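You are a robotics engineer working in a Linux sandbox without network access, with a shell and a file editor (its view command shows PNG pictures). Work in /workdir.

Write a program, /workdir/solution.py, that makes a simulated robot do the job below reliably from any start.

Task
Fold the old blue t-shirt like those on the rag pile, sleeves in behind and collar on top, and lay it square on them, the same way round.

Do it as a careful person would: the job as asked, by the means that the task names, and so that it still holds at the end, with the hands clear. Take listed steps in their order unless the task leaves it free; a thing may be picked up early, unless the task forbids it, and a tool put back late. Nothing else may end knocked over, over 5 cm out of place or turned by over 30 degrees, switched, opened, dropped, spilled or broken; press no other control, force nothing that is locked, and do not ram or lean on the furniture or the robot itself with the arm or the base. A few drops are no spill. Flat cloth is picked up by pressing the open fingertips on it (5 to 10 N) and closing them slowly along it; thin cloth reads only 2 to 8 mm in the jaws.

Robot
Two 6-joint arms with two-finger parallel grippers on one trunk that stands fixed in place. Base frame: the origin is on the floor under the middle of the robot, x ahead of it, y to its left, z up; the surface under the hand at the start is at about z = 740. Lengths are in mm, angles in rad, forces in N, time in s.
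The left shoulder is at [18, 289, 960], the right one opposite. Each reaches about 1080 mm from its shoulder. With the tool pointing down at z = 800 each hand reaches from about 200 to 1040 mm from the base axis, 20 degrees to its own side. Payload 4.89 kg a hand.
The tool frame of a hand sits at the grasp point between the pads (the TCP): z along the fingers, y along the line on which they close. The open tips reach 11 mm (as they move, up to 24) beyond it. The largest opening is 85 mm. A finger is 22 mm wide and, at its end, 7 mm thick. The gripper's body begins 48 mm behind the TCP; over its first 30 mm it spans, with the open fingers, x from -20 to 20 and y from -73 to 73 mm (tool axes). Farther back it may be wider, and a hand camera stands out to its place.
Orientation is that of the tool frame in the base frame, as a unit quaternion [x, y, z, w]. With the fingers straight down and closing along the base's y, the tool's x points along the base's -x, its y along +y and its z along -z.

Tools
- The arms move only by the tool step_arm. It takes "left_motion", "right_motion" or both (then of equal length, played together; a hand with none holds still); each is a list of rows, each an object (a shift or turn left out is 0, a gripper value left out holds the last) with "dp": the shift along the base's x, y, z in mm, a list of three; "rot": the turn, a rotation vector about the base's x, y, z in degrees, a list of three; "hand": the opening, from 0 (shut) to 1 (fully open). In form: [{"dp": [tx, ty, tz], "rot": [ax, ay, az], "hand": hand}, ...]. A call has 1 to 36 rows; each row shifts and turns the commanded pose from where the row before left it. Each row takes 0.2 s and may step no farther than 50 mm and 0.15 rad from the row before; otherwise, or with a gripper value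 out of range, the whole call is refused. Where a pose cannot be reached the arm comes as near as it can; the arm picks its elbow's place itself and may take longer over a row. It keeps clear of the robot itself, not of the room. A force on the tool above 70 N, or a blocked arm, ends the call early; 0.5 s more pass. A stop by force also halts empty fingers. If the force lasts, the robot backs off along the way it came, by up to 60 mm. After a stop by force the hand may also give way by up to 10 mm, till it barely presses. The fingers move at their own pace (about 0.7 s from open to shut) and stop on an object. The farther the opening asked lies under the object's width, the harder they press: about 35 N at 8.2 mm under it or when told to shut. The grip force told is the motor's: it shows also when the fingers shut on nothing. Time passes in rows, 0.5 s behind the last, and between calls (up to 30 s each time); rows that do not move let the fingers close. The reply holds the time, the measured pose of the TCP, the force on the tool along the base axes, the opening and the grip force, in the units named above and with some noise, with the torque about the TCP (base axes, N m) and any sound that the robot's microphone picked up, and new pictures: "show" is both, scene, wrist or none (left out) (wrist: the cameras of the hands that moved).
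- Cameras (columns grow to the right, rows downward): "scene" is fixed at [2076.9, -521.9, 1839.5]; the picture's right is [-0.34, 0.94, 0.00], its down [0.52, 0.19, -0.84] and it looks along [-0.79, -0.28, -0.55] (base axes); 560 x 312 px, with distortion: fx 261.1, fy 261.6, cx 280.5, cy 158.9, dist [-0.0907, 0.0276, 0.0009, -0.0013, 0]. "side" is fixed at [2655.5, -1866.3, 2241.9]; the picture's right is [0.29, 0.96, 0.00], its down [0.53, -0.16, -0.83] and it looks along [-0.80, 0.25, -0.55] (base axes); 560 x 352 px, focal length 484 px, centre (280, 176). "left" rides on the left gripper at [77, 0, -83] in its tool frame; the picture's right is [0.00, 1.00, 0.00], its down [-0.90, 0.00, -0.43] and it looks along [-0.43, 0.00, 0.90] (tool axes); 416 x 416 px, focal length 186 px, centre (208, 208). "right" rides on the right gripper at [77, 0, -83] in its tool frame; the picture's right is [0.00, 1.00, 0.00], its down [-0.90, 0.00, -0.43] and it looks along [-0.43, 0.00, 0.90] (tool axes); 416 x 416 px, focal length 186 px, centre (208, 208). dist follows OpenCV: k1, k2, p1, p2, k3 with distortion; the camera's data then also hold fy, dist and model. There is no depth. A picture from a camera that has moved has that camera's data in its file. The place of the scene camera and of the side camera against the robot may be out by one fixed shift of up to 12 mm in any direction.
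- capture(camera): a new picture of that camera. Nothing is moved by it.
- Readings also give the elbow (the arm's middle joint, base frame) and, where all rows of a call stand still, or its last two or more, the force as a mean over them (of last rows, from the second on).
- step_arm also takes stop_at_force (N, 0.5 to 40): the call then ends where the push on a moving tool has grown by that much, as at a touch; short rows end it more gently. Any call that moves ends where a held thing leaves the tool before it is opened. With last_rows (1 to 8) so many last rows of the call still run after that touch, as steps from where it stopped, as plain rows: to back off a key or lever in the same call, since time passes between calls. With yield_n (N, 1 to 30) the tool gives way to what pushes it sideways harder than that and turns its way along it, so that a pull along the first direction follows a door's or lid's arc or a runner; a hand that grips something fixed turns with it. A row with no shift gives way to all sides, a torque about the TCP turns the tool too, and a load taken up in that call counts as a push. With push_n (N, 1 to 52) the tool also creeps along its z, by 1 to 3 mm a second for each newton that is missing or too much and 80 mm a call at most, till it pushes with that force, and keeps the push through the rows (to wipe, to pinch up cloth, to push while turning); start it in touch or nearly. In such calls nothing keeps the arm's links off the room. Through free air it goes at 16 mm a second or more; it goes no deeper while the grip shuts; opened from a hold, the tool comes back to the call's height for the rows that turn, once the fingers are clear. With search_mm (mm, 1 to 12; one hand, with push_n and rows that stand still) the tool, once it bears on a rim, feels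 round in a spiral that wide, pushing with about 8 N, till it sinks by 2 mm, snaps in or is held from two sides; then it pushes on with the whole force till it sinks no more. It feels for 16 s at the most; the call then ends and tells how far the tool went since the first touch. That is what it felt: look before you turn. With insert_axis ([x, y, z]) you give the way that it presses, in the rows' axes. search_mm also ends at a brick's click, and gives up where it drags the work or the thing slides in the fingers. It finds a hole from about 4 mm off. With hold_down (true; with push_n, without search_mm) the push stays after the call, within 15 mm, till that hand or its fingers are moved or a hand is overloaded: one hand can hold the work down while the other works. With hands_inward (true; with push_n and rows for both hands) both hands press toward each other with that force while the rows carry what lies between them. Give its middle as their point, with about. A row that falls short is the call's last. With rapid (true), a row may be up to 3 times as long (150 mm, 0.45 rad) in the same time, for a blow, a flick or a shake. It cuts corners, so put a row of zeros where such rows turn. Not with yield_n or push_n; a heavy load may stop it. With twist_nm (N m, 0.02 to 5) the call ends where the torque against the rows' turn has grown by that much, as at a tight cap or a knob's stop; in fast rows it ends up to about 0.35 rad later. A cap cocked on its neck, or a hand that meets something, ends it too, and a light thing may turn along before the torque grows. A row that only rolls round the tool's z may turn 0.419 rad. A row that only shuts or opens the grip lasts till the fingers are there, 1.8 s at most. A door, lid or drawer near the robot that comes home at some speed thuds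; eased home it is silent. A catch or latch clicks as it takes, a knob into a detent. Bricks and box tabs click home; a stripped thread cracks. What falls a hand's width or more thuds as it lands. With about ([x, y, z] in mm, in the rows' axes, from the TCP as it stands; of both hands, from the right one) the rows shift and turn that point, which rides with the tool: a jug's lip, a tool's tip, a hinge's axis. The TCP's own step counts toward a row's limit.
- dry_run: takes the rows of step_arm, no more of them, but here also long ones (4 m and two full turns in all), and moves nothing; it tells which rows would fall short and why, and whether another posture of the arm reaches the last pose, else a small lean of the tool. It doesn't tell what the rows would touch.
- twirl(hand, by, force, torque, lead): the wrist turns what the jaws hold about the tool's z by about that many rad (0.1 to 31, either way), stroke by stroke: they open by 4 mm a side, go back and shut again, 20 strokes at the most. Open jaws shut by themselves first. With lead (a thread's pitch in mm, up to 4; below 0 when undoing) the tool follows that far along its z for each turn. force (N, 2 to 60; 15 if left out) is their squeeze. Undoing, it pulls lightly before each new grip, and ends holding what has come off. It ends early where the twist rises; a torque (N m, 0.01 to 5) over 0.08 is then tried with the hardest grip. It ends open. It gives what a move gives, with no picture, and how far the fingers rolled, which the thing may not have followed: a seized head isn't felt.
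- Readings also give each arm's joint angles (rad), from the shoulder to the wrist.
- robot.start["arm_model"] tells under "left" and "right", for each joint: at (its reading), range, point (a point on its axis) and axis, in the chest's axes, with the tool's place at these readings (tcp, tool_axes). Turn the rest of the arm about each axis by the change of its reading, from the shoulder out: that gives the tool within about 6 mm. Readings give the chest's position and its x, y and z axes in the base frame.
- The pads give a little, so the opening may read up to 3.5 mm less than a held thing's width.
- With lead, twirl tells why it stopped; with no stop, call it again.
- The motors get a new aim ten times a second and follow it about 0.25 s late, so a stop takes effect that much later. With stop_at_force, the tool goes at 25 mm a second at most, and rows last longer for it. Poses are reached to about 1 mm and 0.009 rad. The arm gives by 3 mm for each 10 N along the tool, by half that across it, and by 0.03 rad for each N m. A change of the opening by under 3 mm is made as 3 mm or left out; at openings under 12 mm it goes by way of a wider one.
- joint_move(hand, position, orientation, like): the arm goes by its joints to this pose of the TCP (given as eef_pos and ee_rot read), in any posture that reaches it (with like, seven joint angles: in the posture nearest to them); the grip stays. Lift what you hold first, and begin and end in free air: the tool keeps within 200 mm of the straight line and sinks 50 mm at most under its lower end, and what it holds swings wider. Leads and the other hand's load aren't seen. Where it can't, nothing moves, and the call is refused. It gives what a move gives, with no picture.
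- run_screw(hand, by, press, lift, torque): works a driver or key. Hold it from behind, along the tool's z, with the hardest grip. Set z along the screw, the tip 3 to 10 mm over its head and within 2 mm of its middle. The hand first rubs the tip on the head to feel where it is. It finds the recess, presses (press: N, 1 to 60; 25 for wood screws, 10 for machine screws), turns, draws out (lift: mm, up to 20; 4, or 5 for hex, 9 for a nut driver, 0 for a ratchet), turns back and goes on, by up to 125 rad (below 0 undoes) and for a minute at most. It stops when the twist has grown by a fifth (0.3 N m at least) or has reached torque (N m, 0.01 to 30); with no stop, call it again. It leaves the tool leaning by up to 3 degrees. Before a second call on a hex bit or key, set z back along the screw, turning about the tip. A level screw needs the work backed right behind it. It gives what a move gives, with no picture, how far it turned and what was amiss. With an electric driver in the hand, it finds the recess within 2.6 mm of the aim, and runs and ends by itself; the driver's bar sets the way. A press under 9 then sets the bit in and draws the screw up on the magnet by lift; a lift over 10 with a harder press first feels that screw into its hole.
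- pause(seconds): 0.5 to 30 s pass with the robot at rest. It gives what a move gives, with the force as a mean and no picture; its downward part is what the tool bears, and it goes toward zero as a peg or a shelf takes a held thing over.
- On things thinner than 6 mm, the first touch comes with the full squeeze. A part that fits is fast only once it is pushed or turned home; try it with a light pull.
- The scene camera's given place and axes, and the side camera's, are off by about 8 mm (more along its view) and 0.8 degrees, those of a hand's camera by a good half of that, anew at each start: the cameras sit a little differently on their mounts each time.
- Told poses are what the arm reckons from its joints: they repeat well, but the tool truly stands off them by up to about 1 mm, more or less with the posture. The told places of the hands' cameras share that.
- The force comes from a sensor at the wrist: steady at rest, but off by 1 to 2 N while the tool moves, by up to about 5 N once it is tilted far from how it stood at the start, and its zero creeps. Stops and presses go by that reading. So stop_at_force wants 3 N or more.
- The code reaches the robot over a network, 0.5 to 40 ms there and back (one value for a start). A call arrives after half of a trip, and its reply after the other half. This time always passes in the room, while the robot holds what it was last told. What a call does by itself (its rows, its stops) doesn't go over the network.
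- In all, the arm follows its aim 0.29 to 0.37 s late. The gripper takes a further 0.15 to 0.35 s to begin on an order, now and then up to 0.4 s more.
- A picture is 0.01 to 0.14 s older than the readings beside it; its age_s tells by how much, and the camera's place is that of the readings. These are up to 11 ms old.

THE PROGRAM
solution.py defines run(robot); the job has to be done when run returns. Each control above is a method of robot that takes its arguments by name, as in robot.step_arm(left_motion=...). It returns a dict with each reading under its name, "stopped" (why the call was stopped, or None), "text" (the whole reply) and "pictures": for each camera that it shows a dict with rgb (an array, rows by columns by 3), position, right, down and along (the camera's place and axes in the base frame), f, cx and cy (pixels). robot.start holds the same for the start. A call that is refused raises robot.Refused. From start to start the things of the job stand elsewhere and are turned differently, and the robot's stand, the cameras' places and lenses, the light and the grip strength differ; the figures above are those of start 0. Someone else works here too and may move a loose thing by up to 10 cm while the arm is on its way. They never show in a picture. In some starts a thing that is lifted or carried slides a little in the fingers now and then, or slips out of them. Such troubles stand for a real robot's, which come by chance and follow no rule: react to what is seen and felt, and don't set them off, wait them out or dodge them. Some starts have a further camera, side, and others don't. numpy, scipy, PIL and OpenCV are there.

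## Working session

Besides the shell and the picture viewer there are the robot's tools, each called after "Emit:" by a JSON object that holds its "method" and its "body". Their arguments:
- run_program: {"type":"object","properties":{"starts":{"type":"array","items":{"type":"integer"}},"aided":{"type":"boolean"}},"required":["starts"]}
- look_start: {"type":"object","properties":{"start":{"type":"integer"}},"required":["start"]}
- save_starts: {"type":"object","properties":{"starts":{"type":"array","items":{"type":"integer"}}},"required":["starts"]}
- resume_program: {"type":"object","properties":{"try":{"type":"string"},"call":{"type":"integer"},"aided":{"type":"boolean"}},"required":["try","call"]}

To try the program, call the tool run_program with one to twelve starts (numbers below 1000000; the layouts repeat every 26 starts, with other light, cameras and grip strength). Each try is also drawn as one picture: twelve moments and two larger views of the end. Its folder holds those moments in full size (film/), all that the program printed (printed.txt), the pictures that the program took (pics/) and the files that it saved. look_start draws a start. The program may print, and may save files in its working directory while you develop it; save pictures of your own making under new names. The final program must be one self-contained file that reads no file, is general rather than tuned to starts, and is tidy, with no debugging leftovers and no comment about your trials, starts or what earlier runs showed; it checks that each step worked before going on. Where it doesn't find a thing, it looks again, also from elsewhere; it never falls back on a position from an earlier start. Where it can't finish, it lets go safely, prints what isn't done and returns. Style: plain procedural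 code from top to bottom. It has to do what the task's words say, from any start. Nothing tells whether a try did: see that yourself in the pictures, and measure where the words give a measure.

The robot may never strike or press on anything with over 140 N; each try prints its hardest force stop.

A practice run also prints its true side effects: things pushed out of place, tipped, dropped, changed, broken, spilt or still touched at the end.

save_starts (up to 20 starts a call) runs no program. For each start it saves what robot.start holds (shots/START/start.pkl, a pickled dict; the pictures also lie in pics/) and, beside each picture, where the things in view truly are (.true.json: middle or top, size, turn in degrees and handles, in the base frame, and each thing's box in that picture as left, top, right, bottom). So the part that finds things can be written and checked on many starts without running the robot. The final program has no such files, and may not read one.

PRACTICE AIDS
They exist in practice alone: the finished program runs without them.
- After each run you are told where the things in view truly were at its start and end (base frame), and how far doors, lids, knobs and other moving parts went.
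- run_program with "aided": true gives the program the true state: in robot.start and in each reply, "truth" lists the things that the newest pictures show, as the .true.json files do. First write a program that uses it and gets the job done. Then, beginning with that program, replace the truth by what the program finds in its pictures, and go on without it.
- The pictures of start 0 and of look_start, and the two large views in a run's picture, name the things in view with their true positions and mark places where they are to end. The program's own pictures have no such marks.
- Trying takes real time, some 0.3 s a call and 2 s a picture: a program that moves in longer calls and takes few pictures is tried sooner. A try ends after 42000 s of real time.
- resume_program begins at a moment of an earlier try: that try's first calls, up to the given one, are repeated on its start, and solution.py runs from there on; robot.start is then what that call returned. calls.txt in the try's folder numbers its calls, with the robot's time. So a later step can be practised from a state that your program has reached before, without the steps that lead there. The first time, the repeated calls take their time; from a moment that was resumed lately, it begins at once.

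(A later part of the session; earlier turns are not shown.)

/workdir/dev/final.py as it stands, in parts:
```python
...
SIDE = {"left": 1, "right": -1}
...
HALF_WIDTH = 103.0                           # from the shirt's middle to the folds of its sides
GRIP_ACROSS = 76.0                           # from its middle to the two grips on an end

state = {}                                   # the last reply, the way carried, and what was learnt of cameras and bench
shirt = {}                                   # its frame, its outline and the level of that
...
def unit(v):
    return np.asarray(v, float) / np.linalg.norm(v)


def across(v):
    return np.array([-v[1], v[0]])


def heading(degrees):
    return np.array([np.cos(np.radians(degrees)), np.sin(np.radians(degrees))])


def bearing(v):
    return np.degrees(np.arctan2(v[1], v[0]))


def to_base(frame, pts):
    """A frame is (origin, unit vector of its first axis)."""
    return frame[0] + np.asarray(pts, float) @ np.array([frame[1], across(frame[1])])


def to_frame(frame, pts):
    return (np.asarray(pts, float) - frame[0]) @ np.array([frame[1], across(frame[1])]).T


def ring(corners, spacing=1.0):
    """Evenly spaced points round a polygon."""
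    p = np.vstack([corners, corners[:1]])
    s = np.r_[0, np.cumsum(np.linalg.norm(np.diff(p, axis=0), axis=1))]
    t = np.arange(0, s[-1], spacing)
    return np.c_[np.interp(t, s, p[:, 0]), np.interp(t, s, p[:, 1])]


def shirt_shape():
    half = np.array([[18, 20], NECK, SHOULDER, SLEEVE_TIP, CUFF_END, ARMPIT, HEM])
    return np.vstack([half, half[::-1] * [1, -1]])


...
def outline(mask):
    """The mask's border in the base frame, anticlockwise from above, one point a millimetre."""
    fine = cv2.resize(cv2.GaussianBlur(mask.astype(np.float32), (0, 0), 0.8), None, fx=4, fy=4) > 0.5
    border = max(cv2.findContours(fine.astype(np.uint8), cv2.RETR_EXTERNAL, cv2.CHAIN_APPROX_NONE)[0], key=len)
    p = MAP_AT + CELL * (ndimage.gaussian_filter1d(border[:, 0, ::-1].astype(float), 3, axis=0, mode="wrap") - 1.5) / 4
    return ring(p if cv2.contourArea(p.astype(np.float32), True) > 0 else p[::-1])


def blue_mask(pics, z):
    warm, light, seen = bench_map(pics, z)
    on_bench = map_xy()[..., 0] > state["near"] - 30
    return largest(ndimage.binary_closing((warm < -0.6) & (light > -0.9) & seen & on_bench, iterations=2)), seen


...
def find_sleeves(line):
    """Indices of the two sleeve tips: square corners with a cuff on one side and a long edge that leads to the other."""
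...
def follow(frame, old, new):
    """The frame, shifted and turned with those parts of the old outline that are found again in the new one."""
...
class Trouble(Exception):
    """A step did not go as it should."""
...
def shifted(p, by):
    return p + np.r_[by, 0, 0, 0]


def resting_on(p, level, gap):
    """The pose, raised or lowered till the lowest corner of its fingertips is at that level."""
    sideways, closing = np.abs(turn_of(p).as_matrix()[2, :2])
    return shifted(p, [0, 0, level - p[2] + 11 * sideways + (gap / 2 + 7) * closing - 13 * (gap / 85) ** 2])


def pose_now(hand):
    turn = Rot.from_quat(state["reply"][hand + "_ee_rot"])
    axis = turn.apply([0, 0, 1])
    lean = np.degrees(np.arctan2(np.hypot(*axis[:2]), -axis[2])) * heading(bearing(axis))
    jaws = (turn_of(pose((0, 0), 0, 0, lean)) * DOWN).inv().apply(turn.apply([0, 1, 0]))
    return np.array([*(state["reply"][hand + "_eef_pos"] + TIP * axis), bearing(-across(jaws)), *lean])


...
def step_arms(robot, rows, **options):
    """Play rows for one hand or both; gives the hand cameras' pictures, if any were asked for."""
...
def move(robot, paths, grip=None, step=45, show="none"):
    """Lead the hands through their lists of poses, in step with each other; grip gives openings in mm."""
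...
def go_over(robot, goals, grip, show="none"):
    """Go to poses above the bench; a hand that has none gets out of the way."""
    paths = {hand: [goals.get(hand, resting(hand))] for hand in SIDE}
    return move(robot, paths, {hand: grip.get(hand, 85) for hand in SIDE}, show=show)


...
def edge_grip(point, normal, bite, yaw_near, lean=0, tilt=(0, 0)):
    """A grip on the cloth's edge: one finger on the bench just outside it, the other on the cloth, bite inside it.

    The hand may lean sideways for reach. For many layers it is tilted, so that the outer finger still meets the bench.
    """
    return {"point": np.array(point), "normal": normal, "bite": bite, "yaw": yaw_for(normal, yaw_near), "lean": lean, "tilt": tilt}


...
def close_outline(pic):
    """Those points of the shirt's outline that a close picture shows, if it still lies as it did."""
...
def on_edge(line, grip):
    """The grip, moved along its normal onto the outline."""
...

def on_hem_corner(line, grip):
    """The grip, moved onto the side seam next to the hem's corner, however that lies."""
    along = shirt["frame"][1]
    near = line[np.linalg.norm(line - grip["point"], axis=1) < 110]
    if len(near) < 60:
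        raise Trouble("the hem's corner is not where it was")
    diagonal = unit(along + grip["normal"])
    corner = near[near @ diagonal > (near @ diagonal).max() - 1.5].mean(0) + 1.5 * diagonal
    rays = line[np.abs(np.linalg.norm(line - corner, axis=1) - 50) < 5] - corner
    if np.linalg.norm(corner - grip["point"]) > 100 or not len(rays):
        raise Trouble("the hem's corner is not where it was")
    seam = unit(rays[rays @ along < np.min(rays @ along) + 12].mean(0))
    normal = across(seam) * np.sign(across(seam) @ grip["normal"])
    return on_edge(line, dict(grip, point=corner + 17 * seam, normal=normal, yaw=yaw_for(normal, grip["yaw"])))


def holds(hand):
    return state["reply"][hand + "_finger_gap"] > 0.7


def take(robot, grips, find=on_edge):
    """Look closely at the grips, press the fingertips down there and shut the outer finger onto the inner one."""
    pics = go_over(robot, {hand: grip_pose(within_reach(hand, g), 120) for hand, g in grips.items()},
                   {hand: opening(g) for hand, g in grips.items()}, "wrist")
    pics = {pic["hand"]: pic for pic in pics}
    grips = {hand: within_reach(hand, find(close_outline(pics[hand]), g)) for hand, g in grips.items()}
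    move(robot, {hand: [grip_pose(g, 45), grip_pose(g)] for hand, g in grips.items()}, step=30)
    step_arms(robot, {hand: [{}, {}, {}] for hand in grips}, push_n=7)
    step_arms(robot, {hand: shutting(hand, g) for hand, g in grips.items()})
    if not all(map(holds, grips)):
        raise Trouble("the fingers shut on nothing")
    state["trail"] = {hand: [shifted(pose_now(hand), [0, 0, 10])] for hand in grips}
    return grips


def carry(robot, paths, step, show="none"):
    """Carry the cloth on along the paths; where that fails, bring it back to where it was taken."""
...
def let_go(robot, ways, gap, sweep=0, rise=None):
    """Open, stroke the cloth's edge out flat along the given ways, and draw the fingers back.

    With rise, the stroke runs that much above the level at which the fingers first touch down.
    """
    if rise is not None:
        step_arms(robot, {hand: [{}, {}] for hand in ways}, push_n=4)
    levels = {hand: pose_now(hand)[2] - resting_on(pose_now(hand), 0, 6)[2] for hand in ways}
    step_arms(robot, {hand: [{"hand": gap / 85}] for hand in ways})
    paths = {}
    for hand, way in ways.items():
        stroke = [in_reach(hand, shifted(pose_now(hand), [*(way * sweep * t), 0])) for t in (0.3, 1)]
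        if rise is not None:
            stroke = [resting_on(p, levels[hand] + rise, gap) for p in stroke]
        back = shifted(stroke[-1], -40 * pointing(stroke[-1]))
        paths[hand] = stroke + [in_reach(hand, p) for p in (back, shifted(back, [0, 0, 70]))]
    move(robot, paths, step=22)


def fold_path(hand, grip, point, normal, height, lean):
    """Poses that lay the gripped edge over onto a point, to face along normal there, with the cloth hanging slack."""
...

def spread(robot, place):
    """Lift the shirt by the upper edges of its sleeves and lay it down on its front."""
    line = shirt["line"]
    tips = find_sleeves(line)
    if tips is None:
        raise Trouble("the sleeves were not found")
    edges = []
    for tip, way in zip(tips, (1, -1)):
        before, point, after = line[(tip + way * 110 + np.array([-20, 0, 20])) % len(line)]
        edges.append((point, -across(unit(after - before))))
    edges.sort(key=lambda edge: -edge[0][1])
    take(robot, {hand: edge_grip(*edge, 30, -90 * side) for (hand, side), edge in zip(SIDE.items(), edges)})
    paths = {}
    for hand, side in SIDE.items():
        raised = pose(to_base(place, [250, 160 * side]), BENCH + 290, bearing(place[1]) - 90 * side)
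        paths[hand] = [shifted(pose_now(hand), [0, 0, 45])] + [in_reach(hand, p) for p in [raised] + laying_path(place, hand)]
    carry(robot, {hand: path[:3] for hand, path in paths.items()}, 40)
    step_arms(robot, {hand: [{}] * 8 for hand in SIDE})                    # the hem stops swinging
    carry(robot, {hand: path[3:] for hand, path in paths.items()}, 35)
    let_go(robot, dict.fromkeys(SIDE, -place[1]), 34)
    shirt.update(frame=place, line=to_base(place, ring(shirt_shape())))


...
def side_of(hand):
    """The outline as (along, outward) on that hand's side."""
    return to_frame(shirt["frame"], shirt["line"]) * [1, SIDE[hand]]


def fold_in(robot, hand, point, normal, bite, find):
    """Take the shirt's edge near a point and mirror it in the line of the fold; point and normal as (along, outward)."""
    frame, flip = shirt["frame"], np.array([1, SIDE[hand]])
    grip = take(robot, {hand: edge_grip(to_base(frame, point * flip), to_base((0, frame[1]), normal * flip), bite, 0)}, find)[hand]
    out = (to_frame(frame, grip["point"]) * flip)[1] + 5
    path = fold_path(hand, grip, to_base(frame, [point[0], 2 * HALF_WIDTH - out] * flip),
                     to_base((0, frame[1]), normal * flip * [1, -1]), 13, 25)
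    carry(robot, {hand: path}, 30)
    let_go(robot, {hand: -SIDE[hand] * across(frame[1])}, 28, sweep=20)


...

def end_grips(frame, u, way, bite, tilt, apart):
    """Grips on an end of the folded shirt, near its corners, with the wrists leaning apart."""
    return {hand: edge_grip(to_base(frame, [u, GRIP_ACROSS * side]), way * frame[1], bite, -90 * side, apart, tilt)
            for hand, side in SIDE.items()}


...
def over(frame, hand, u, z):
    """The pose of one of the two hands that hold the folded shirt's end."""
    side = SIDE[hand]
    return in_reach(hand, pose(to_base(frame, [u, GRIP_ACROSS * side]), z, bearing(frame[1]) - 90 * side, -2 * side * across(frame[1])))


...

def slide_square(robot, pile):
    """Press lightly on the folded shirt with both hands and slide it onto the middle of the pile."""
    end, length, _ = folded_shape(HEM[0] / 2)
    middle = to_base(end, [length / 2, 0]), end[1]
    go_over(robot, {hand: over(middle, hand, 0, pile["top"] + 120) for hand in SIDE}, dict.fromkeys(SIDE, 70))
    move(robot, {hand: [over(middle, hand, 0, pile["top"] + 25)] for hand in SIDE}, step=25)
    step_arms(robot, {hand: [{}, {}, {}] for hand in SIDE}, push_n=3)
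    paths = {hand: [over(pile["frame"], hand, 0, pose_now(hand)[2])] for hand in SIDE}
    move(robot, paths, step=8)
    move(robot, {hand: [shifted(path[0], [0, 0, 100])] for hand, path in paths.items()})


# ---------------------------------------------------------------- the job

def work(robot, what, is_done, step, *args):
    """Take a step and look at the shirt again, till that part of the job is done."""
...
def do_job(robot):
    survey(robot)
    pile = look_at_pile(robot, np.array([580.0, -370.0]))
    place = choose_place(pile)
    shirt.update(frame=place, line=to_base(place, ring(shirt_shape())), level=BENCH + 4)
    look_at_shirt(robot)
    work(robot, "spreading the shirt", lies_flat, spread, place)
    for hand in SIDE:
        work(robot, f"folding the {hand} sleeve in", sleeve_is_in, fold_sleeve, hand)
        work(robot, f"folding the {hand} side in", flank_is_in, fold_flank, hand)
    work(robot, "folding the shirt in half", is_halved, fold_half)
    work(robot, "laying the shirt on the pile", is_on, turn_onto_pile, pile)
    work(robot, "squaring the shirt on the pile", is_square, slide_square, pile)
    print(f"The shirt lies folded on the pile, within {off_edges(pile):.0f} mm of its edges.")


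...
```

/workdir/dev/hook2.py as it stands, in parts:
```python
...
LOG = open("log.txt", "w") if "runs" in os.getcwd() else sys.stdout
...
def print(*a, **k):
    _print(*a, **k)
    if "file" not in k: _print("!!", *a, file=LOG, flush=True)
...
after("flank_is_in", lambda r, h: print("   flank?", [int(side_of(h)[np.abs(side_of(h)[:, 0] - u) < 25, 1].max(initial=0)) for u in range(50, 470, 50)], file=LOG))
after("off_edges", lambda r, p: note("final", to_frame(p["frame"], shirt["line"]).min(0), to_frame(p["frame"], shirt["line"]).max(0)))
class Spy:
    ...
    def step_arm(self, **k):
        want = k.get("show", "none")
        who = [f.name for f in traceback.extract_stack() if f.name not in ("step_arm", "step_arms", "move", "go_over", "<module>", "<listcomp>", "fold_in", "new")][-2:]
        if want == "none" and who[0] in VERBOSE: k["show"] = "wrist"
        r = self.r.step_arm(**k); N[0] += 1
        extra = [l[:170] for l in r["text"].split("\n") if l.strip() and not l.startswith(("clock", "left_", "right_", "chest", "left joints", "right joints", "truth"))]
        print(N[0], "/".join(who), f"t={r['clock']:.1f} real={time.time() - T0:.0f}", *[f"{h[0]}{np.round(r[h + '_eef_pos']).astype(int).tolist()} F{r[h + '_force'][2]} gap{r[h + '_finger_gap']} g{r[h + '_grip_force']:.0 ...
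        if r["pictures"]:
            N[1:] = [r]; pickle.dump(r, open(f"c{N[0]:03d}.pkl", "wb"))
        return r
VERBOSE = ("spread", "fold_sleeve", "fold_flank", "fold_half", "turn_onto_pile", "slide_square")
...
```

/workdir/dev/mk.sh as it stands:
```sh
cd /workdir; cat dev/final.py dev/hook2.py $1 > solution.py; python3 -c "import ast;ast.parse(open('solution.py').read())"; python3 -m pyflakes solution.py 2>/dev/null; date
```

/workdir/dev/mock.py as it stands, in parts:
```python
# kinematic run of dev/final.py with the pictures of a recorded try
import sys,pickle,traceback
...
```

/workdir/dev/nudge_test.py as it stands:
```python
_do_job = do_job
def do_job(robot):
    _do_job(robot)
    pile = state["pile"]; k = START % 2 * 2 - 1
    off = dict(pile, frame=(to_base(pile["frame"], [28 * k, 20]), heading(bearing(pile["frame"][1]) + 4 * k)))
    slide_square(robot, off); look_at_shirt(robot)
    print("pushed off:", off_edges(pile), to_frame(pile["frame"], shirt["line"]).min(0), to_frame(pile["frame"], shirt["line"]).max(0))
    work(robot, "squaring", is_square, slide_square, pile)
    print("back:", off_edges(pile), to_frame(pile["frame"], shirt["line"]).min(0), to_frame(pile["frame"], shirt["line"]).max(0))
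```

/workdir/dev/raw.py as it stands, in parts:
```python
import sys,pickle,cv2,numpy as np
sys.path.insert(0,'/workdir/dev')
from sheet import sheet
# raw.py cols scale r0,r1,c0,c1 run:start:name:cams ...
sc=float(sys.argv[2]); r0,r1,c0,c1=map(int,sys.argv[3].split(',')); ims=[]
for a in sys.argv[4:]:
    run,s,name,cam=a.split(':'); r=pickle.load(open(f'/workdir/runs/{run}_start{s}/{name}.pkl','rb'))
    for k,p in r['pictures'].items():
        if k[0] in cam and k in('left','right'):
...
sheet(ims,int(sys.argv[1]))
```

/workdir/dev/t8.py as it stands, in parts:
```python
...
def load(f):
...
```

View /workdir/dev/m.png

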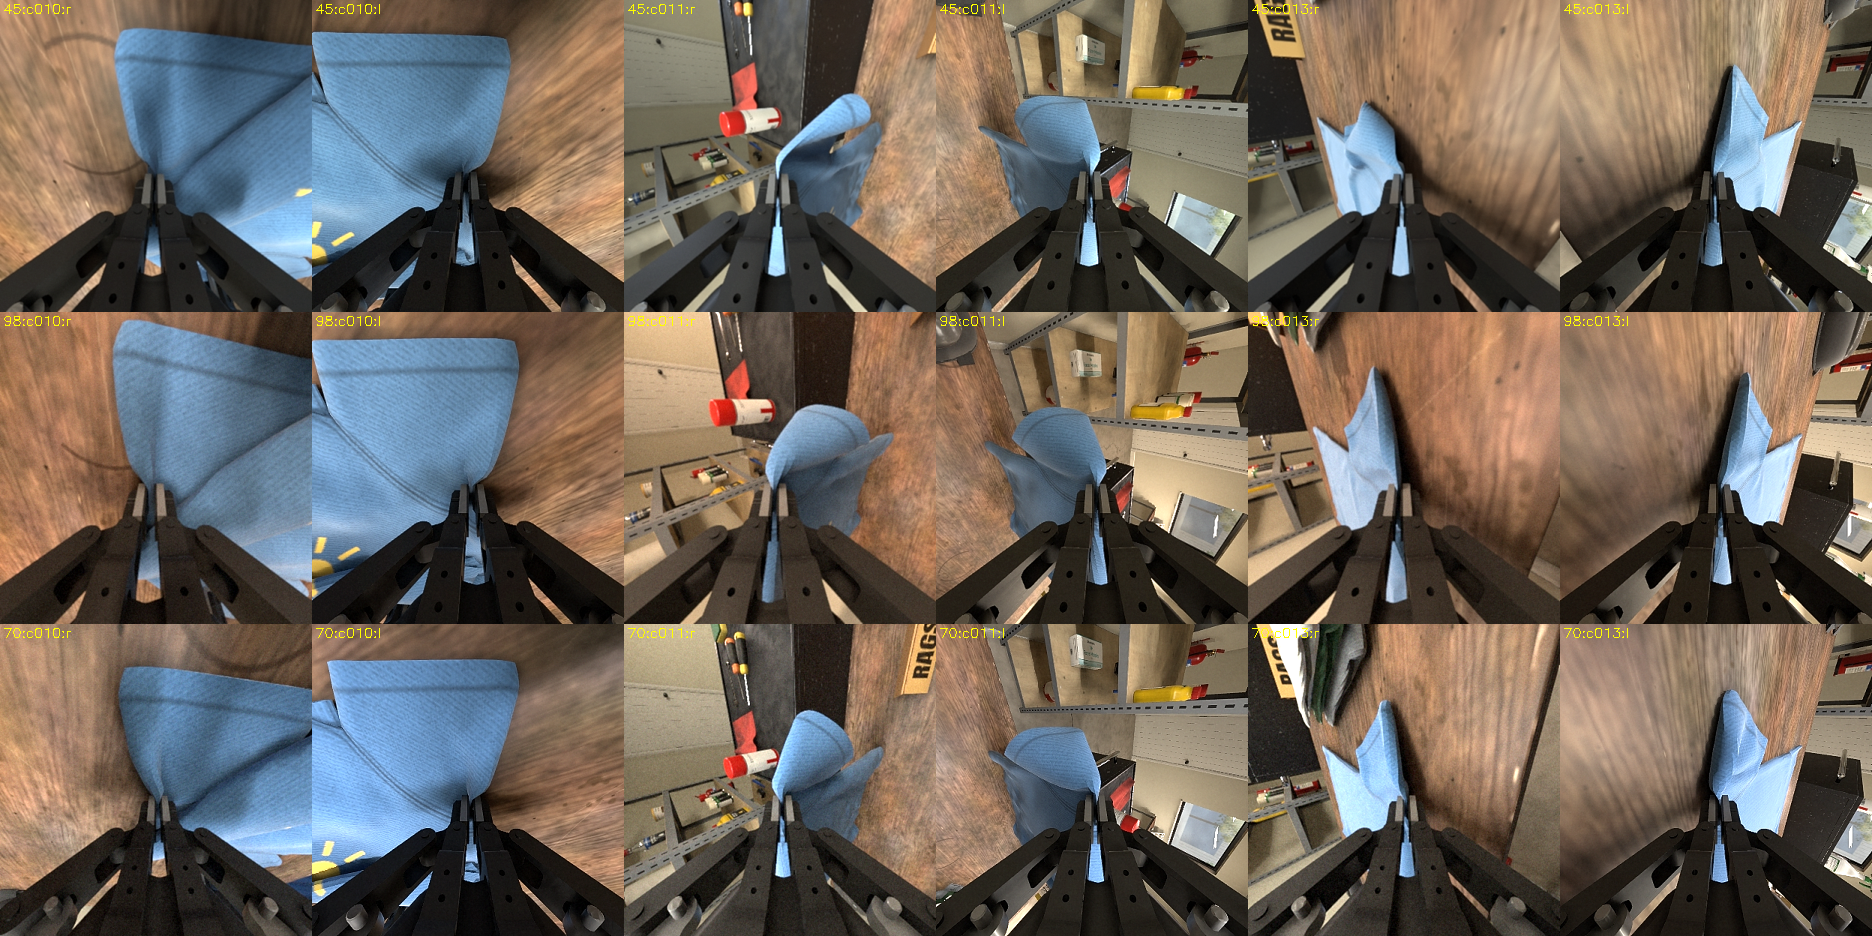

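```bash
cd /workdir && grep -E 'slide_square|turn_onto_pile' runs/021_start59/log.txt | cut -c1-150; python3 dev/raw.py 4 1.1 0,416,0,416 021:59:c073:lr 021:59:c074:lr
```

```text
57 turn_onto_pile/look_at_pile t=144.4 real=1211 l[500, 440, 1003] F-0.2 gap85.1 g0 r[563, -248, 1144] F-0.6 gap85.1 g0 
58 turn_onto_pile/look_at_pile t=145.9 real=1213 l[500, 440, 1004] F-0.3 gap85.1 g0 r[704, -248, 1144] F-0.4 gap85.1 g0 
59 turn_onto_pile/take t=149.4 real=1220 l[499, 192, 882] F-0.3 gap54.4 g0 r[472, 33, 882] F-0.3 gap54.4 g0 
60 turn_onto_pile/take t=151.4 real=1233 l[500, 188, 770] F0.7 gap54.4 g0 r[477, 35, 770] F0.6 gap54.4 g0 
61 turn_onto_pile/take t=152.7 real=1252 l[500, 187, 767] F6.3 gap54.4 g2 r[478, 36, 767] F8.1 gap54.7 g2 
62 turn_onto_pile/take t=155.4 real=1306 l[518, 184, 770] F9.2 gap6.1 g19 r[495, 33, 769] F13.2 gap7.7 g40 
63 turn_onto_pile/carry t=158.1 real=1363 l[658, 162, 1030] F-1.0 gap5.1 g41 r[635, 8, 1028] F-0.9 gap7.0 g37 
64 turn_onto_pile/carry t=161.6 real=1433 l[479, -261, 1034] F-0.9 gap4.8 g41 r[509, -411, 1034] F-0.6 gap7.0 g37 
65 turn_onto_pile/carry t=163.1 real=1463 l[480, -262, 999] F0.3 gap4.8 g41 r[510, -413, 999] F-0.6 gap7.0 g37 
66 turn_onto_pile/carry t=165.9 real=1541 l[688, -219, 842] F3.9 gap5.1 g40 r[716, -370, 842] F3.8 gap7.0 g38 
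67 turn_onto_pile/let_go t=167.0 real=1571 l[688, -219, 842] F4.1 gap5.1 g41 r[715, -370, 843] F3.9 gap7.0 g38 
68 turn_onto_pile/let_go t=169.0 real=1616 l[688, -220, 842] F0.4 gap26.2 g0 r[716, -370, 843] F0.6 gap25.9 g0 
69 turn_onto_pile/let_go t=171.5 real=1645 l[743, -202, 952] F-0.6 gap26.2 g0 r[775, -360, 952] F-0.5 gap26.2 g0 
71 do_job/slide_square t=175.5 real=1652 l[618, -235, 942] F-0.4 gap70.4 g0 r[656, -384, 942] F0.0 gap70.4 g0 
72 do_job/slide_square t=177.0 real=1659 l[618, -235, 848] F0.0 gap70.4 g0 r[656, -384, 848] F-0.6 gap70.4 g0 
73 do_job/slide_square t=178.3 real=1681 l[618, -235, 844] F0.9 gap70.4 g0 r[656, -384, 844] F-0.5 gap70.4 g0 
74 do_job/slide_square t=179.9 real=1712 l[637, -209, 844] F-0.5 gap70.4 g0 r[677, -358, 843] F0.0 gap70.4 g0 
75 do_job/slide_square t=181.2 real=1726 l[638, -210, 943] F-0.4 gap70.4 g0 r[679, -358, 944] F0.3 gap70.4 g0 Traceback (most recent call last):
  File "/workdir/dev/raw.py", line 7, in <module>
    run,s,name,cam=a.split(':'); r=pickle.load(open(f'/workdir/runs/{run}_start{s}/{name}.pkl','rb'))
                                               ~~~~^^^^^^^^^^^^^^^^^^^^^^^^^^^^^^^^^^^^^^^^^^^^^^^^^
FileNotFoundError: [Errno 2] No such file or directory: '/workdir/runs/021_start59/c073.pkl'
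```

View /workdir/dev/m.png

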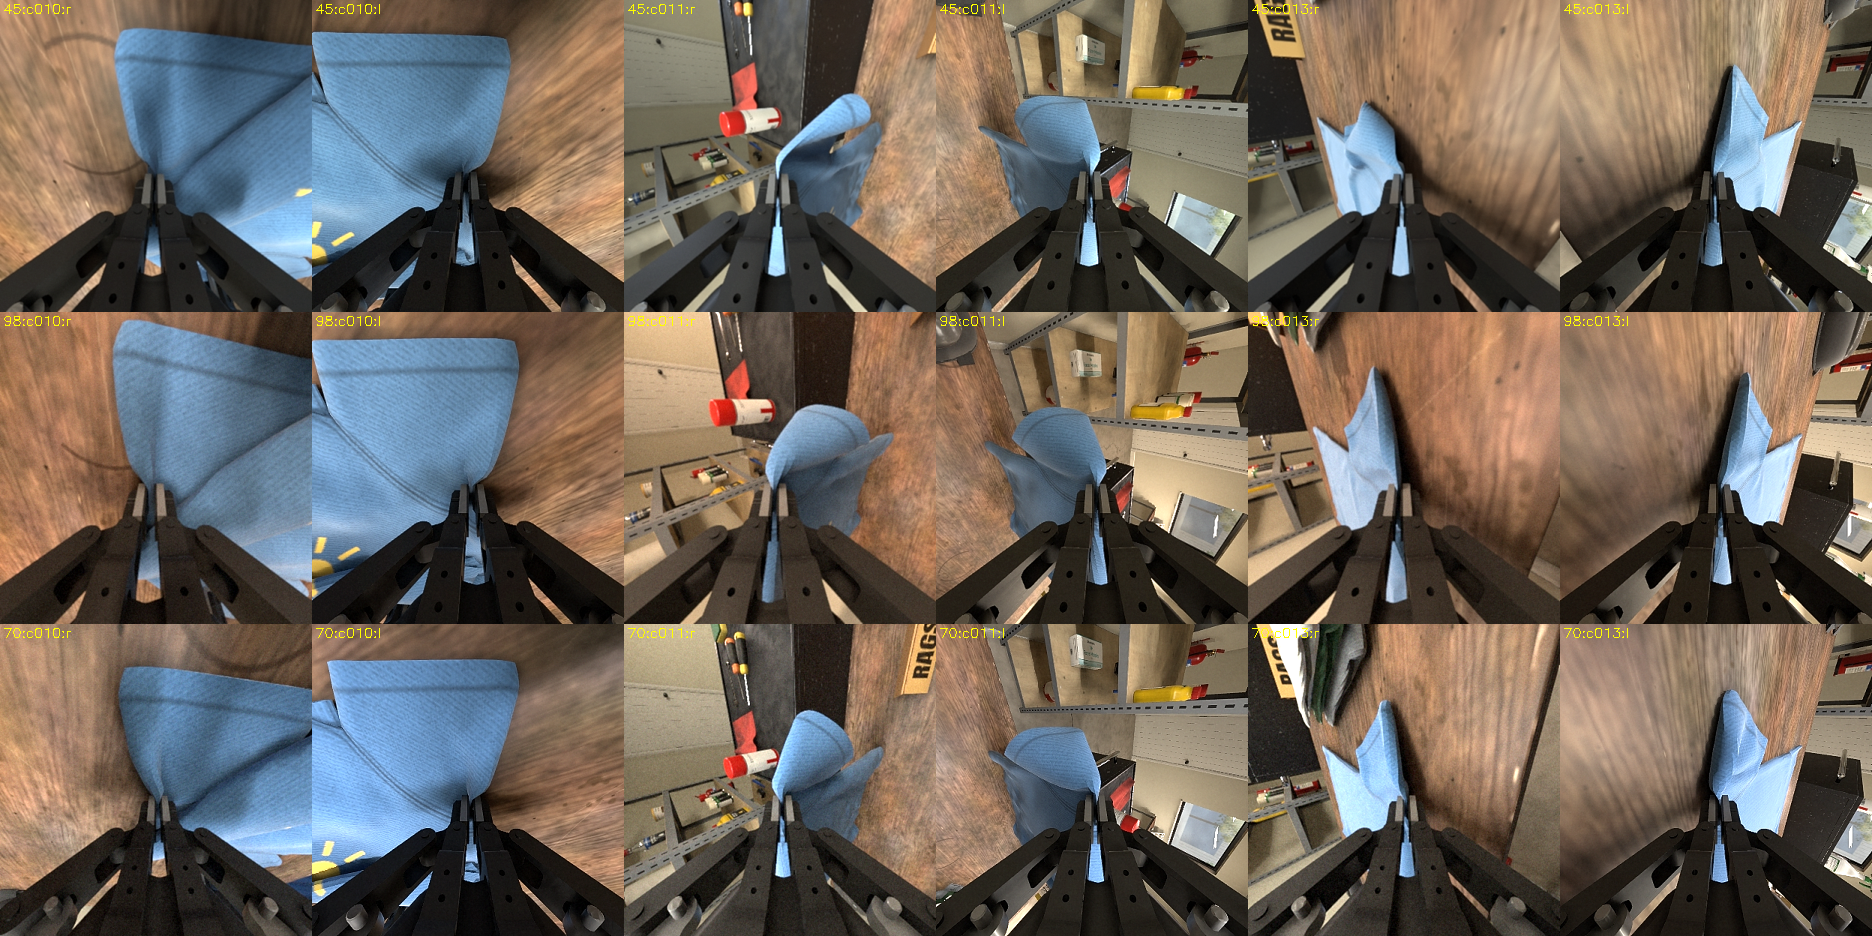

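```bash
cd /workdir && python3 - <<'EOF'
import re
s=open('dev/final.py').read()
def rep(a,b):
    global s
    assert s.count(a)==1,(s.count(a),a)
    s=s.replace(a,b)
def cut(a,b,new=''):
    global s
    i=s.index(a); j=s.index(b,i); s=s[:i]+new+s[j:]
cut('def on_hem_corner','def holds')
rep('def take(robot, grips, find=on_edge):','def take(robot, grips):')
rep('find(close_outline(pics[hand]), g)','on_edge(close_outline(pics[hand]), g)')
cut('def fold_in','def end_grips','''def fold_in(robot, hand, point, normal, bite, back):
    """Take the shirt's edge at a point and lay it over the line of the fold, back nearer to the collar; all as (along, outward)."""
    frame, flip = shirt["frame"], np.array([1, SIDE[hand]])
    grip = take(robot, {hand: edge_grip(to_base(frame, point * flip), to_base((0, frame[1]), normal * flip), bite, 0)})[hand]
    along, out = to_frame(frame, grip["point"]) * flip
    path = fold_path(hand, grip, to_base(frame, [along - back, 2 * HALF_WIDTH - CURL - out] * flip),
                     to_base((0, frame[1]), normal * flip * [1, -1]), 13, 25)
    carry(robot, {hand: path}, 30)
    let_go(robot, {hand: -SIDE[hand] * across(frame[1])}, 28, sweep=20)


def flank_is_in(hand):
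    along, out = side_of(hand).T
    return out[along > 400].max(initial=0) < HALF_WIDTH + 22


def fold_flank(robot, hand):
    along, out = side_of(hand).T
    level = along[out > out[along > 400].max() - 40].max() - 28
    fold_in(robot, hand, np.array([level, out[np.abs(along - level) < 8].max()]), np.array([0, 1]), 20, 4)


def sleeve_is_in(hand):
    along, out = side_of(hand).T
    return out[along < 200].max(initial=0) < HALF_WIDTH + 32


def fold_sleeve(robot, hand):
    edge, normal = side_of(hand), unit([-0.2, 1])
    edge = edge[edge[:, 0] < 230]
    fold_in(robot, hand, edge[edge @ normal > (edge @ normal).max() - 2].mean(0), normal, 24, 20)


''')
rep('''GRIP_ACROSS = 76.0 ''','''CURL = 14.0                                  # by how much an edge has to go beyond its mirror image
GRIP_ACROSS = 76.0 ''')
rep('''        work(robot, f"folding the {hand} sleeve in", sleeve_is_in, fold_sleeve, hand)
        work(robot, f"folding the {hand} side in", flank_is_in, fold_flank, hand)
''','''        work(robot, f"folding the {hand} side in", flank_is_in, fold_flank, hand)
        work(robot, f"folding the {hand} sleeve in", sleeve_is_in, fold_sleeve, hand)
''')
cut('def spread(robot, place)','    paths = {}\n    for hand, side in SIDE.items():\n        raised','''def shoulder_spots(line):
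    """Indices of the outline at the upper ends of the sleeves: by their tips, or by the frame of a shirt that lies open."""
    tips = find_sleeves(line)
    if tips is not None:
        return np.add(tips, [110, -110])
    gaps, spots = cKDTree(line).query(to_base(shirt["frame"], [[63, 175], [63, -175]]))
    if gaps.max() > 30 or cv2.contourArea(line.astype(np.float32)) < 0.75 * cv2.contourArea(shirt_shape().astype(np.float32)):
        raise Trouble("the sleeves were not found")
    return spots


def spread(robot, place):
    """Lift the shirt by the upper edges of its sleeves and lay it down on its front."""
    line, edges = shirt["line"], []
    for spot in shoulder_spots(line):
        before, point, after = line[(spot + np.array([-20, 0, 20])) % len(line)]
        edges.append((point, -across(unit(after - before))))
    edges.sort(key=lambda edge: -edge[0][1])
    take(robot, {hand: edge_grip(*edge, 30, -90 * side) for (hand, side), edge in zip(SIDE.items(), edges)})
''')
cut('def slide_square','\n\n# ---------------------------------------------------------------- the job','''def slide_square(robot, pile):
    """Press lightly on the folded shirt with both hands and slide it onto the middle of the pile."""
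    middle, _, angle = cv2.minAreaRect(shirt["line"].astype(np.float32))
    ahead = bearing(pile["frame"][1])
    frame = np.array(middle), heading(ahead + (angle - ahead + 45) % 90 - 45)
    go_over(robot, {hand: over(frame, hand, 0, pile["top"] + 120) for hand in SIDE}, dict.fromkeys(SIDE, 70))
    move(robot, {hand: [resting_on(over(frame, hand, 0, pile["top"]), pile["top"] + 16, 70)] for hand in SIDE}, step=25)
    step_arms(robot, {hand: [{}] * 8 for hand in SIDE}, push_n=4)
    paths = {hand: [over(pile["frame"], hand, 0, pose_now(hand)[2])] for hand in SIDE}
    move(robot, paths, step=8)
    move(robot, {hand: [shifted(path[0], [0, 0, 100])] for hand, path in paths.items()})
''')
open('dev/final.py','w').write(s)
h=open('dev/hook2.py').read()
h=h.replace('after("off_edges"','after("sleeve_is_in", lambda r, h: r and print("   flank=", [int(side_of(h)[np.abs(side_of(h)[:, 0] - u) < 25, 1].max(initial=0)) for u in range(50, 470, 50)], file=LOG))\nafter("off_edges"')
h=h.replace('if want == "none" and who[0] in VERBOSE','if want == "none" and set(who) & set(VERBOSE)')
open('dev/hook2.py','w').write(h)
EOF
sh dev/mk.sh dev/nudge_test.py; python3 dev/mock.py 023_start61 fold_flank fold_sleeve 2>&1 | tail -36 | cut -c1-150
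python3 - <<'EOF'
import pickle
exec(open('/workdir/dev/final.py').read())
q=pickle.load(open('/workdir/runs/021_start61/pile.pkl','rb')); state.update({k:q[k] for k in('mount','wood','near')})
r=pickle.load(open('/workdir/runs/021_start61/c017.pkl','rb')); pics=[dict(p,hand=h) for h,p in r['pictures'].items() if h in SIDE]
line=outline(blue_mask(pics,744)[0]); place=(np.array([396.,20]),heading(0)); shirt['frame']=follow(place,to_base(place,ring(shirt_shape())),line); print(shirt['frame'],line[shoulder_spots(line)])
EOF
```

```text
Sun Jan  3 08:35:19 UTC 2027
fold_sleeve/take 5 l[543, 273, 741, 9, 0, 0] 233
fold_sleeve/take 3 l[543, 273, 741, 9, 0, 0] 233
fold_sleeve/take 8 l[545, 260, 743, 9, 0, 0] 239
fold_sleeve/carry 16 l[515, -27, 756, -13, 3, 25] 203
fold_sleeve/let_go 1 l[515, -27, 756, -13, 3, 25] 203
fold_sleeve/let_go 8 l[512, -64, 862, -13, 3, 25] 155
fold_flank/take 13 l[500, 440, 980, -45, 0, 0] 168 r[847, -163, 862, -2, 0, 0] 74
fold_flank/take 5 r[847, -156, 742, -2, 0, 0] 89
fold_flank/take 3 r[847, -156, 742, -2, 0, 0] 89
fold_flank/take 8 r[847, -145, 743, -2, 0, 0] 85
fold_flank/carry 8 r[847, -33, 756, -2, 4, -23] 3
fold_flank/let_go 1 r[847, -33, 756, -2, 4, -23] 3
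fold_flank/let_go 8 r[844, 2, 863, -2, 9, -20] 1
fold_sleeve/take 15 l[500, 440, 980, -45, 0, 0] 168 r[535, -231, 861, -14, 0, 0] 240
fold_sleeve/take 5 r[537, -224, 741, -14, 0, 0] 243
fold_sleeve/take 3 r[537, -224, 741, -14, 0, 0] 243
fold_sleeve/take 8 r[540, -212, 743, -14, 0, 0] 251
fold_sleeve/carry 16 r[531, 55, 756, 9, 1, -25] 164
fold_sleeve/let_go 1 r[531, 55, 756, 9, 1, -25] 164
fold_sleeve/let_go 8 r[531, 92, 862, 9, 1, -25] 116
Traceback (most recent call last):
  File "/workdir/dev/mock.py", line 21, in <module>
    run(M())
    ~~~^^^^^
  File "<string>", line 808, in run
  File "<string>", line 799, in do_job
  File "<string>", line 780, in work
  File "<string>", line 697, in fold_half
  File "<string>", line 507, in take
  File "<string>", line 383, in go_over
  File "<string>", line 367, in move
  File "<string>", line 343, in step_arms
  File "/workdir/dev/mock.py", line 16, in step_arm
    s.r['pictures']=pickle.load(open(f'{d}/c{keep.pop(0):03d}.pkl','rb'))['pictures'] if k.get('show')=='wrist' else {}
                                             ~~~~~~~~^^^
IndexError: pop from empty list
(array([402.73849354,  28.9066709 ]), array([ 0.99987736, -0.01566065])) [[ 456.78201779  206.49661332]
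 [ 458.25536845 -149.15581152]]
```

Emit:
{"method": "run_program", "body": {"starts": [85,96,150,79,71,87], "aided": true}}

```text
start 85: the program ran to its end; ended at 189 s after 77 calls; force stops 0; side effects: none; picture: runs/024_start85/film.png
truly, at the start (base frame, mm): blue t-shirt middle [639.0, -31.0, 753.0], its own corners (two of the hem, then the upper outer ends) [[576.0, 94.0, 742.0], [600.0, -77.0, 741.0], [774.0, -153.0, 741.0], [649.0, 198.0, 742.0]], the middle of its top edge [780.0, 33.0, 758.0], 44% lying open; folded white t-shirt middle [635.0, -308.0, 792.0], turned -80.0 degrees; folded green t-shirt middle [642.0, -309.0, 771.0], turned -78.0 degrees; folded grey t-shirt middle [647.0, -302.0, 750.0], turned -81.0 degrees
truly, at the end (base frame, mm): blue t-shirt middle [642.0, -303.0, 813.0], its own corners (two of the hem, then the upper outer ends) [[740.0, -247.0, 812.0], [757.0, -313.0, 811.0], [626.0, -269.0, 807.0], [664.0, -346.0, 816.0]], the middle of its top edge [749.0, -276.0, 809.0], 27% lying open; folded white t-shirt middle [636.0, -308.0, 792.0], turned -80.0 degrees; folded green t-shirt middle [642.0, -309.0, 771.0], turned -78.0 degrees; folded grey t-shirt middle [647.0, -302.0, 750.0], turned -81.0 degrees
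The shirt lies folded on the pile, within 12 mm of its edges.
pushed off: 17.04629183861846 [-102.6 -112.9] [132.5 122.4]
back: 17.04629183861846 [-102.6 -112.9] [132.5 122.4]

start 96: the program ran to its end; ended at 192 s after 77 calls; force stops 0; side effects: none; picture: runs/024_start96/film.png
truly, at the start (base frame, mm): blue t-shirt middle [689.0, 72.0, 753.0], its own corners (two of the hem, then the upper outer ends) [[584.0, 165.0, 742.0], [670.0, 15.0, 741.0], [860.0, 8.0, 741.0], [615.0, 289.0, 742.0]], the middle of its top edge [797.0, 183.0, 758.0], 44% lying open; folded white t-shirt middle [684.0, -291.0, 792.0], turned -74.0 degrees; folded green t-shirt middle [691.0, -292.0, 771.0], turned -73.0 degrees; folded grey t-shirt middle [695.0, -283.0, 750.0], turned -75.0 degrees
truly, at the end (base frame, mm): blue t-shirt middle [654.0, -288.0, 813.0], its own corners (two of the hem, then the upper outer ends) [[759.0, -229.0, 811.0], [764.0, -341.0, 819.0], [649.0, -257.0, 807.0], [674.0, -323.0, 815.0]], the middle of its top edge [760.0, -261.0, 808.0], 28% lying open; folded white t-shirt middle [684.0, -291.0, 792.0], turned -74.0 degrees; folded green t-shirt middle [691.0, -292.0, 771.0], turned -73.0 degrees; folded grey t-shirt middle [695.0, -283.0, 750.0], turned -75.0 degrees
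The shirt lies folded on the pile, within 13 mm of its edges.
pushed off: 21.019912774124535 [-135.6 -104.1] [100.5 126.7]
back: 21.019912774124535 [-135.6 -104.1] [100.5 126.7]

start 150: the program ran to its end; ended at 194 s after 77 calls; force stops 0; side effects: none; picture: runs/024_start150/film.png
truly, at the start (base frame, mm): blue t-shirt middle [652.0, -83.0, 753.0], its own corners (two of the hem, then the upper outer ends) [[575.0, 34.0, 742.0], [618.0, -133.0, 741.0], [800.0, -189.0, 741.0], [637.0, 145.0, 742.0]], the middle of its top edge [785.0, -4.0, 758.0], 44% lying open; folded white t-shirt middle [619.0, -331.0, 792.0], turned -95.0 degrees; folded green t-shirt middle [621.0, -340.0, 771.0], turned -93.0 degrees; folded grey t-shirt middle [627.0, -337.0, 750.0], turned -96.0 degrees
truly, at the end (base frame, mm): blue t-shirt middle [599.0, -325.0, 814.0], its own corners (two of the hem, then the upper outer ends) [[713.0, -313.0, 813.0], [702.0, -371.0, 811.0], [605.0, -303.0, 807.0], [612.0, -358.0, 818.0]], the middle of its top edge [704.0, -336.0, 811.0], 27% lying open; folded white t-shirt middle [619.0, -331.0, 792.0], turned -95.0 degrees; folded green t-shirt middle [621.0, -340.0, 771.0], turned -93.0 degrees; folded grey t-shirt middle [627.0, -337.0, 750.0], turned -96.0 degrees
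The shirt lies folded on the pile, within 8 mm of its edges.
pushed off: 18.11151270495961 [-132.7 -104.6] [105.8 123.7]
back: 18.11151270495961 [-132.7 -104.6] [105.8 123.7]

start 79: the program ran to its end; ended at 194 s after 77 calls; force stops 0; side effects: none; picture: runs/024_start79/film.png
truly, at the start (base frame, mm): blue t-shirt middle [675.0, 16.0, 753.0], its own corners (two of the hem, then the upper outer ends) [[580.0, 119.0, 742.0], [649.0, -39.0, 741.0], [838.0, -65.0, 741.0], [622.0, 239.0, 742.0]], the middle of its top edge [793.0, 116.0, 758.0], 44% lying open; folded white t-shirt middle [614.0, -366.0, 792.0], turned -108.0 degrees; folded green t-shirt middle [614.0, -377.0, 771.0], turned -107.0 degrees; folded grey t-shirt middle [621.0, -371.0, 750.0], turned -109.0 degrees; cardboard sign middle [916.0, -385.0, 772.0], turned -90.0 degrees
truly, at the end (base frame, mm): blue t-shirt middle [626.0, -359.0, 813.0], its own corners (two of the hem, then the upper outer ends) [[739.0, -360.0, 810.0], [720.0, -420.0, 813.0], [619.0, -325.0, 807.0], [621.0, -402.0, 817.0]], the middle of its top edge [733.0, -383.0, 807.0], 28% lying open; folded white t-shirt middle [614.0, -366.0, 792.0], turned -108.0 degrees; folded green t-shirt middle [614.0, -377.0, 771.0], turned -107.0 degrees; folded grey t-shirt middle [621.0, -371.0, 750.0], turned -109.0 degrees; cardboard sign middle [916.0, -385.0, 772.0], turned -90.0 degrees
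The shirt lies folded on the pile, within 13 mm of its edges.
The job is not done: the left hand did not get to [ 662. -282.  904. -103.    1.   -3.].

start 71: the program ran to its end; ended at 191 s after 77 calls; force stops 0; side effects: none; picture: runs/024_start71/film.png
truly, at the start (base frame, mm): blue t-shirt middle [597.0, -30.0, 753.0], its own corners (two of the hem, then the upper outer ends) [[536.0, 96.0, 742.0], [557.0, -75.0, 741.0], [730.0, -154.0, 741.0], [611.0, 199.0, 742.0]], the middle of its top edge [739.0, 32.0, 758.0], 44% lying open; folded white t-shirt middle [584.0, -423.0, 792.0], turned -104.0 degrees; folded green t-shirt middle [584.0, -438.0, 771.0], turned -102.0 degrees; folded grey t-shirt middle [591.0, -431.0, 750.0], turned -105.0 degrees; cardboard sign middle [916.0, -385.0, 772.0], turned -90.0 degrees
truly, at the end (base frame, mm): blue t-shirt middle [590.0, -415.0, 813.0], its own corners (two of the hem, then the upper outer ends) [[701.0, -420.0, 812.0], [692.0, -469.0, 812.0], [587.0, -381.0, 807.0], [586.0, -455.0, 815.0]], the middle of its top edge [700.0, -437.0, 811.0], 27% lying open; folded white t-shirt middle [584.0, -423.0, 792.0], turned -104.0 degrees; folded green t-shirt middle [584.0, -438.0, 771.0], turned -102.0 degrees; folded grey t-shirt middle [591.0, -431.0, 750.0], turned -105.0 degrees; cardboard sign middle [916.0, -385.0, 772.0], turned -90.0 degrees
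The shirt lies folded on the pile, within 16 mm of its edges.
The job is not done: the left hand did not get to [ 626. -337.  905.  -98.    3.   -7.].

start 87: the program ran to its end; ended at 190 s after 79 calls; force stops 0; side effects: none; picture: runs/024_start87/film.png
truly, at the start (base frame, mm): blue t-shirt middle [573.0, -92.0, 753.0], its own corners (two of the hem, then the upper outer ends) [[512.0, 35.0, 742.0], [533.0, -136.0, 741.0], [705.0, -216.0, 741.0], [588.0, 137.0, 742.0]], the middle of its top edge [715.0, -31.0, 758.0], 44% lying open; folded white t-shirt middle [689.0, -432.0, 792.0], turned -65.0 degrees; folded green t-shirt middle [695.0, -437.0, 771.0], turned -64.0 degrees; folded grey t-shirt middle [698.0, -429.0, 750.0], turned -66.0 degrees; knee pad middle [950.0, 455.0, 775.0], turned -82.0 degrees
truly, at the end (base frame, mm): blue t-shirt middle [690.0, -428.0, 814.0], its own corners (two of the hem, then the upper outer ends) [[776.0, -352.0, 818.0], [799.0, -404.0, 814.0], [664.0, -412.0, 809.0], [726.0, -445.0, 813.0]], the middle of its top edge [780.0, -375.0, 808.0], 27% lying open; folded white t-shirt middle [689.0, -432.0, 792.0], turned -65.0 degrees; folded green t-shirt middle [695.0, -437.0, 771.0], turned -64.0 degrees; folded grey t-shirt middle [698.0, -429.0, 750.0], turned -66.0 degrees
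The shirt lies folded on the pile, within 15 mm of its edges.
pushed off: 17.613286201085685 [-105.6 -117.1] [135.6 119.1]
back: 17.613286201085685 [-105.6 -117.1] [135.6 119.1]
```

```bash
cd /workdir; grep -E '^(## (strip|packet|final)|!!|Trace|   flank=)' runs/024_*/log.txt | cut -c10-170 | uniq; grep -E 'slide_square|work/' runs/024_start79/log.txt | tail -7 | cut -c1-330; grep -E 'slide_square' runs/024_start96/log.txt | cut -c1-200; python3 dev/stages.py 024 1.7
```

```text
start150/log.txt:   flank= [99, 99, 101, 104, 105, 105, 106, 105, 100]
start150/log.txt:   flank= [117, 118, 119, 119, 119, 117, 112, 106, 97]
start150/log.txt:## strip (array([461.3,  97.7]), -5.6) 479.48 218.81
start150/log.txt:## packet (array([460.7, 104.2]), -7.4) 255.27 219.13
start150/log.txt:## final [-120.1 -114.6] [117.1 112.2]
start150/log.txt:!! The shirt lies folded on the pile, within 8 mm of its edges.
start150/log.txt:## final [-132.7 -104.6] [105.8 123.7]
start150/log.txt:!! pushed off: 18.11151270495961 [-132.7 -104.6] [105.8 123.7]
start150/log.txt:## final [-132.7 -104.6] [105.8 123.7]
start150/log.txt:!! back: 18.11151270495961 [-132.7 -104.6] [105.8 123.7]
start71/log.txt:   flank= [101, 104, 105, 107, 109, 110, 108, 106, 101]
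start71/log.txt:   flank= [108, 113, 115, 116, 115, 113, 110, 105, 100]
start71/log.txt:## strip (array([390.7,  17. ]), -0.9) 501.04 217.62
start71/log.txt:## packet (array([394.5,  21.6]), -2.6) 258.88 212.65
start71/log.txt:## final [-138.  -107.1] [113.9 119.4]
start71/log.txt:!! The shirt lies folded on the pile, within 16 mm of its edges.
start71/log.txt:!! The job is not done: the left hand did not get to [ 626. -337.  905.  -98.    3.   -7.].
start79/log.txt:   flank= [102, 103, 104, 108, 107, 109, 109, 105, 101]
start79/log.txt:   flank= [103, 107, 110, 115, 115, 115, 113, 108, 103]
start79/log.txt:## strip (array([406.6,  70. ]), -5.5) 492.9 216.44
start79/log.txt:## packet (array([408.5,  73. ]), -7.1) 252.99 211.9
start79/log.txt:## final [-116.1 -115.6] [122.3 118.1]
start79/log.txt:!! The shirt lies folded on the pile, within 13 mm of its edges.
start79/log.txt:!! The job is not done: the left hand did not get to [ 662. -282.  904. -103.    1.   -3.].
start85/log.txt:   flank= [94, 95, 95, 98, 100, 101, 103, 104, 102]
start85/log.txt:   flank= [109, 111, 113, 118, 118, 116, 116, 114, 110]
start85/log.txt:## strip (array([460.2, 104.6]), -6.6) 494.89 214.73
start85/log.txt:## packet (array([465. , 101.4]), -5.9) 255.27 208.34
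start85/log.txt:## final [-118.7 -118. ] [115.6 114.6]
start85/log.txt:!! The shirt lies folded on the pile, within 12 mm of its edges.
start85/log.txt:## final [-102.6 -112.9] [132.5 122.4]
start85/log.txt:!! pushed off: 17.04629183861846 [-102.6 -112.9] [132.5 122.4]
start85/log.txt:## final [-102.6 -112.9] [132.5 122.4]
start85/log.txt:!! back: 17.04629183861846 [-102.6 -112.9] [132.5 122.4]
start87/log.txt:   flank= [105, 106, 105, 106, 105, 106, 107, 105, 99]
start87/log.txt:   flank= [112, 115, 117, 117, 117, 115, 110, 105, 101]
start87/log.txt:## strip (array([399.8,  25.7]), -2.1) 490.35 219.47
start87/log.txt:## packet (array([405.4,  27.5]), -2.7) 249.12 220.03
start87/log.txt:## final [-119.7 -120. ] [116.9 114.8]
start87/log.txt:!! The shirt lies folded on the pile, within 15 mm of its edges.
start87/log.txt:## final [-105.6 -117.1] [135.6 119.1]
start87/log.txt:!! pushed off: 17.613286201085685 [-105.6 -117.1] [135.6 119.1]
start87/log.txt:## final [-105.6 -117.1] [135.6 119.1]
start87/log.txt:!! back: 17.613286201085685 [-105.6 -117.1] [135.6 119.1]
start96/log.txt:   flank= [102, 104, 104, 107, 108, 107, 108, 107, 102]
start96/log.txt:   flank= [110, 112, 113, 116, 116, 117, 113, 108, 100]
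start96/log.txt:## strip (array([452.7, 101.8]), -5.8) 492.15 219.07
start96/log.txt:## packet (array([452.3, 103.4]), -6.4) 253.6 218.42
start96/log.txt:## final [-122.2 -118.8] [119.7 117.1]
start96/log.txt:!! The shirt lies folded on the pile, within 13 mm of its edges.
start96/log.txt:## final [-135.6 -104.1] [100.5 126.7]
start96/log.txt:!! pushed off: 21.019912774124535 [-135.6 -104.1] [100.5 126.7]
start96/log.txt:## final [-135.6 -104.1] [100.5 126.7]
start96/log.txt:!! back: 21.019912774124535 [-135.6 -104.1] [100.5 126.7]
57 work/look_at_shirt t=146.7 real=1746 l[620, 168, 1134] F-0.8 gap85.1 g0 r[620, -52, 1134] F-0.5 gap85.1 g0 
71 work/look_at_shirt t=182.9 real=2253 l[617, -246, 1134] F-0.2 gap85.1 g0 r[620, -470, 1134] F-0.6 gap84.8 g0 
72 do_job/slide_square t=184.8 real=2256 l[638, -295, 944] F0.6 gap70.0 g0 r[592, -443, 944] F0.3 gap70.0 g0 
73 do_job/slide_square t=186.5 real=2269 l[640, -296, 832] F0.4 gap70.0 g0 r[592, -443, 832] F1.2 gap70.0 g0 
74 do_job/slide_square t=188.8 real=2315 l[640, -296, 828] F3.3 gap70.4 g1 r[592, -443, 829] F2.0 gap70.0 g0 
75 do_job/slide_square t=190.6 real=2354 l[662, -282, 828] F1.3 gap70.4 g1 r[628, -431, 828] F2.2 gap70.0 g0 
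76 do_job/slide_square t=191.9 real=2384 l[661, -279, 905] F-0.6 gap70.0 g0 r[629, -431, 929] F0.0 gap70.0 g0  left hand out of reach, approached as far as the arm can: row 3 (row 3: joint 3 at its end (1 is at the shoulder); short by 23.0 mm and 0.0 rad)
72 do_job/slide_square t=182.0 real=2051 l[661, -220, 940] F0.5 gap69.9 g0 r[708, -366, 942] F0.3 gap70.3 g0 
73 do_job/slide_square t=183.7 real=2064 l[662, -218, 829] F1.7 gap69.9 g0 r[709, -365, 829] F2.3 gap70.3 g1 
74 do_job/slide_square t=186.0 real=2121 l[661, -218, 827] F3.8 gap70.3 g1 r[709, -365, 828] F3.2 gap70.7 g1 
75 do_job/slide_square t=187.7 real=2170 l[636, -206, 826] F3.3 gap70.3 g1 r[670, -356, 828] F3.6 gap70.7 g0 
76 do_job/slide_square t=190.0 real=2196 l[635, -206, 926] F-0.2 gap69.9 g0 r[670, -356, 926] F0.2 gap70.3 g0 
```

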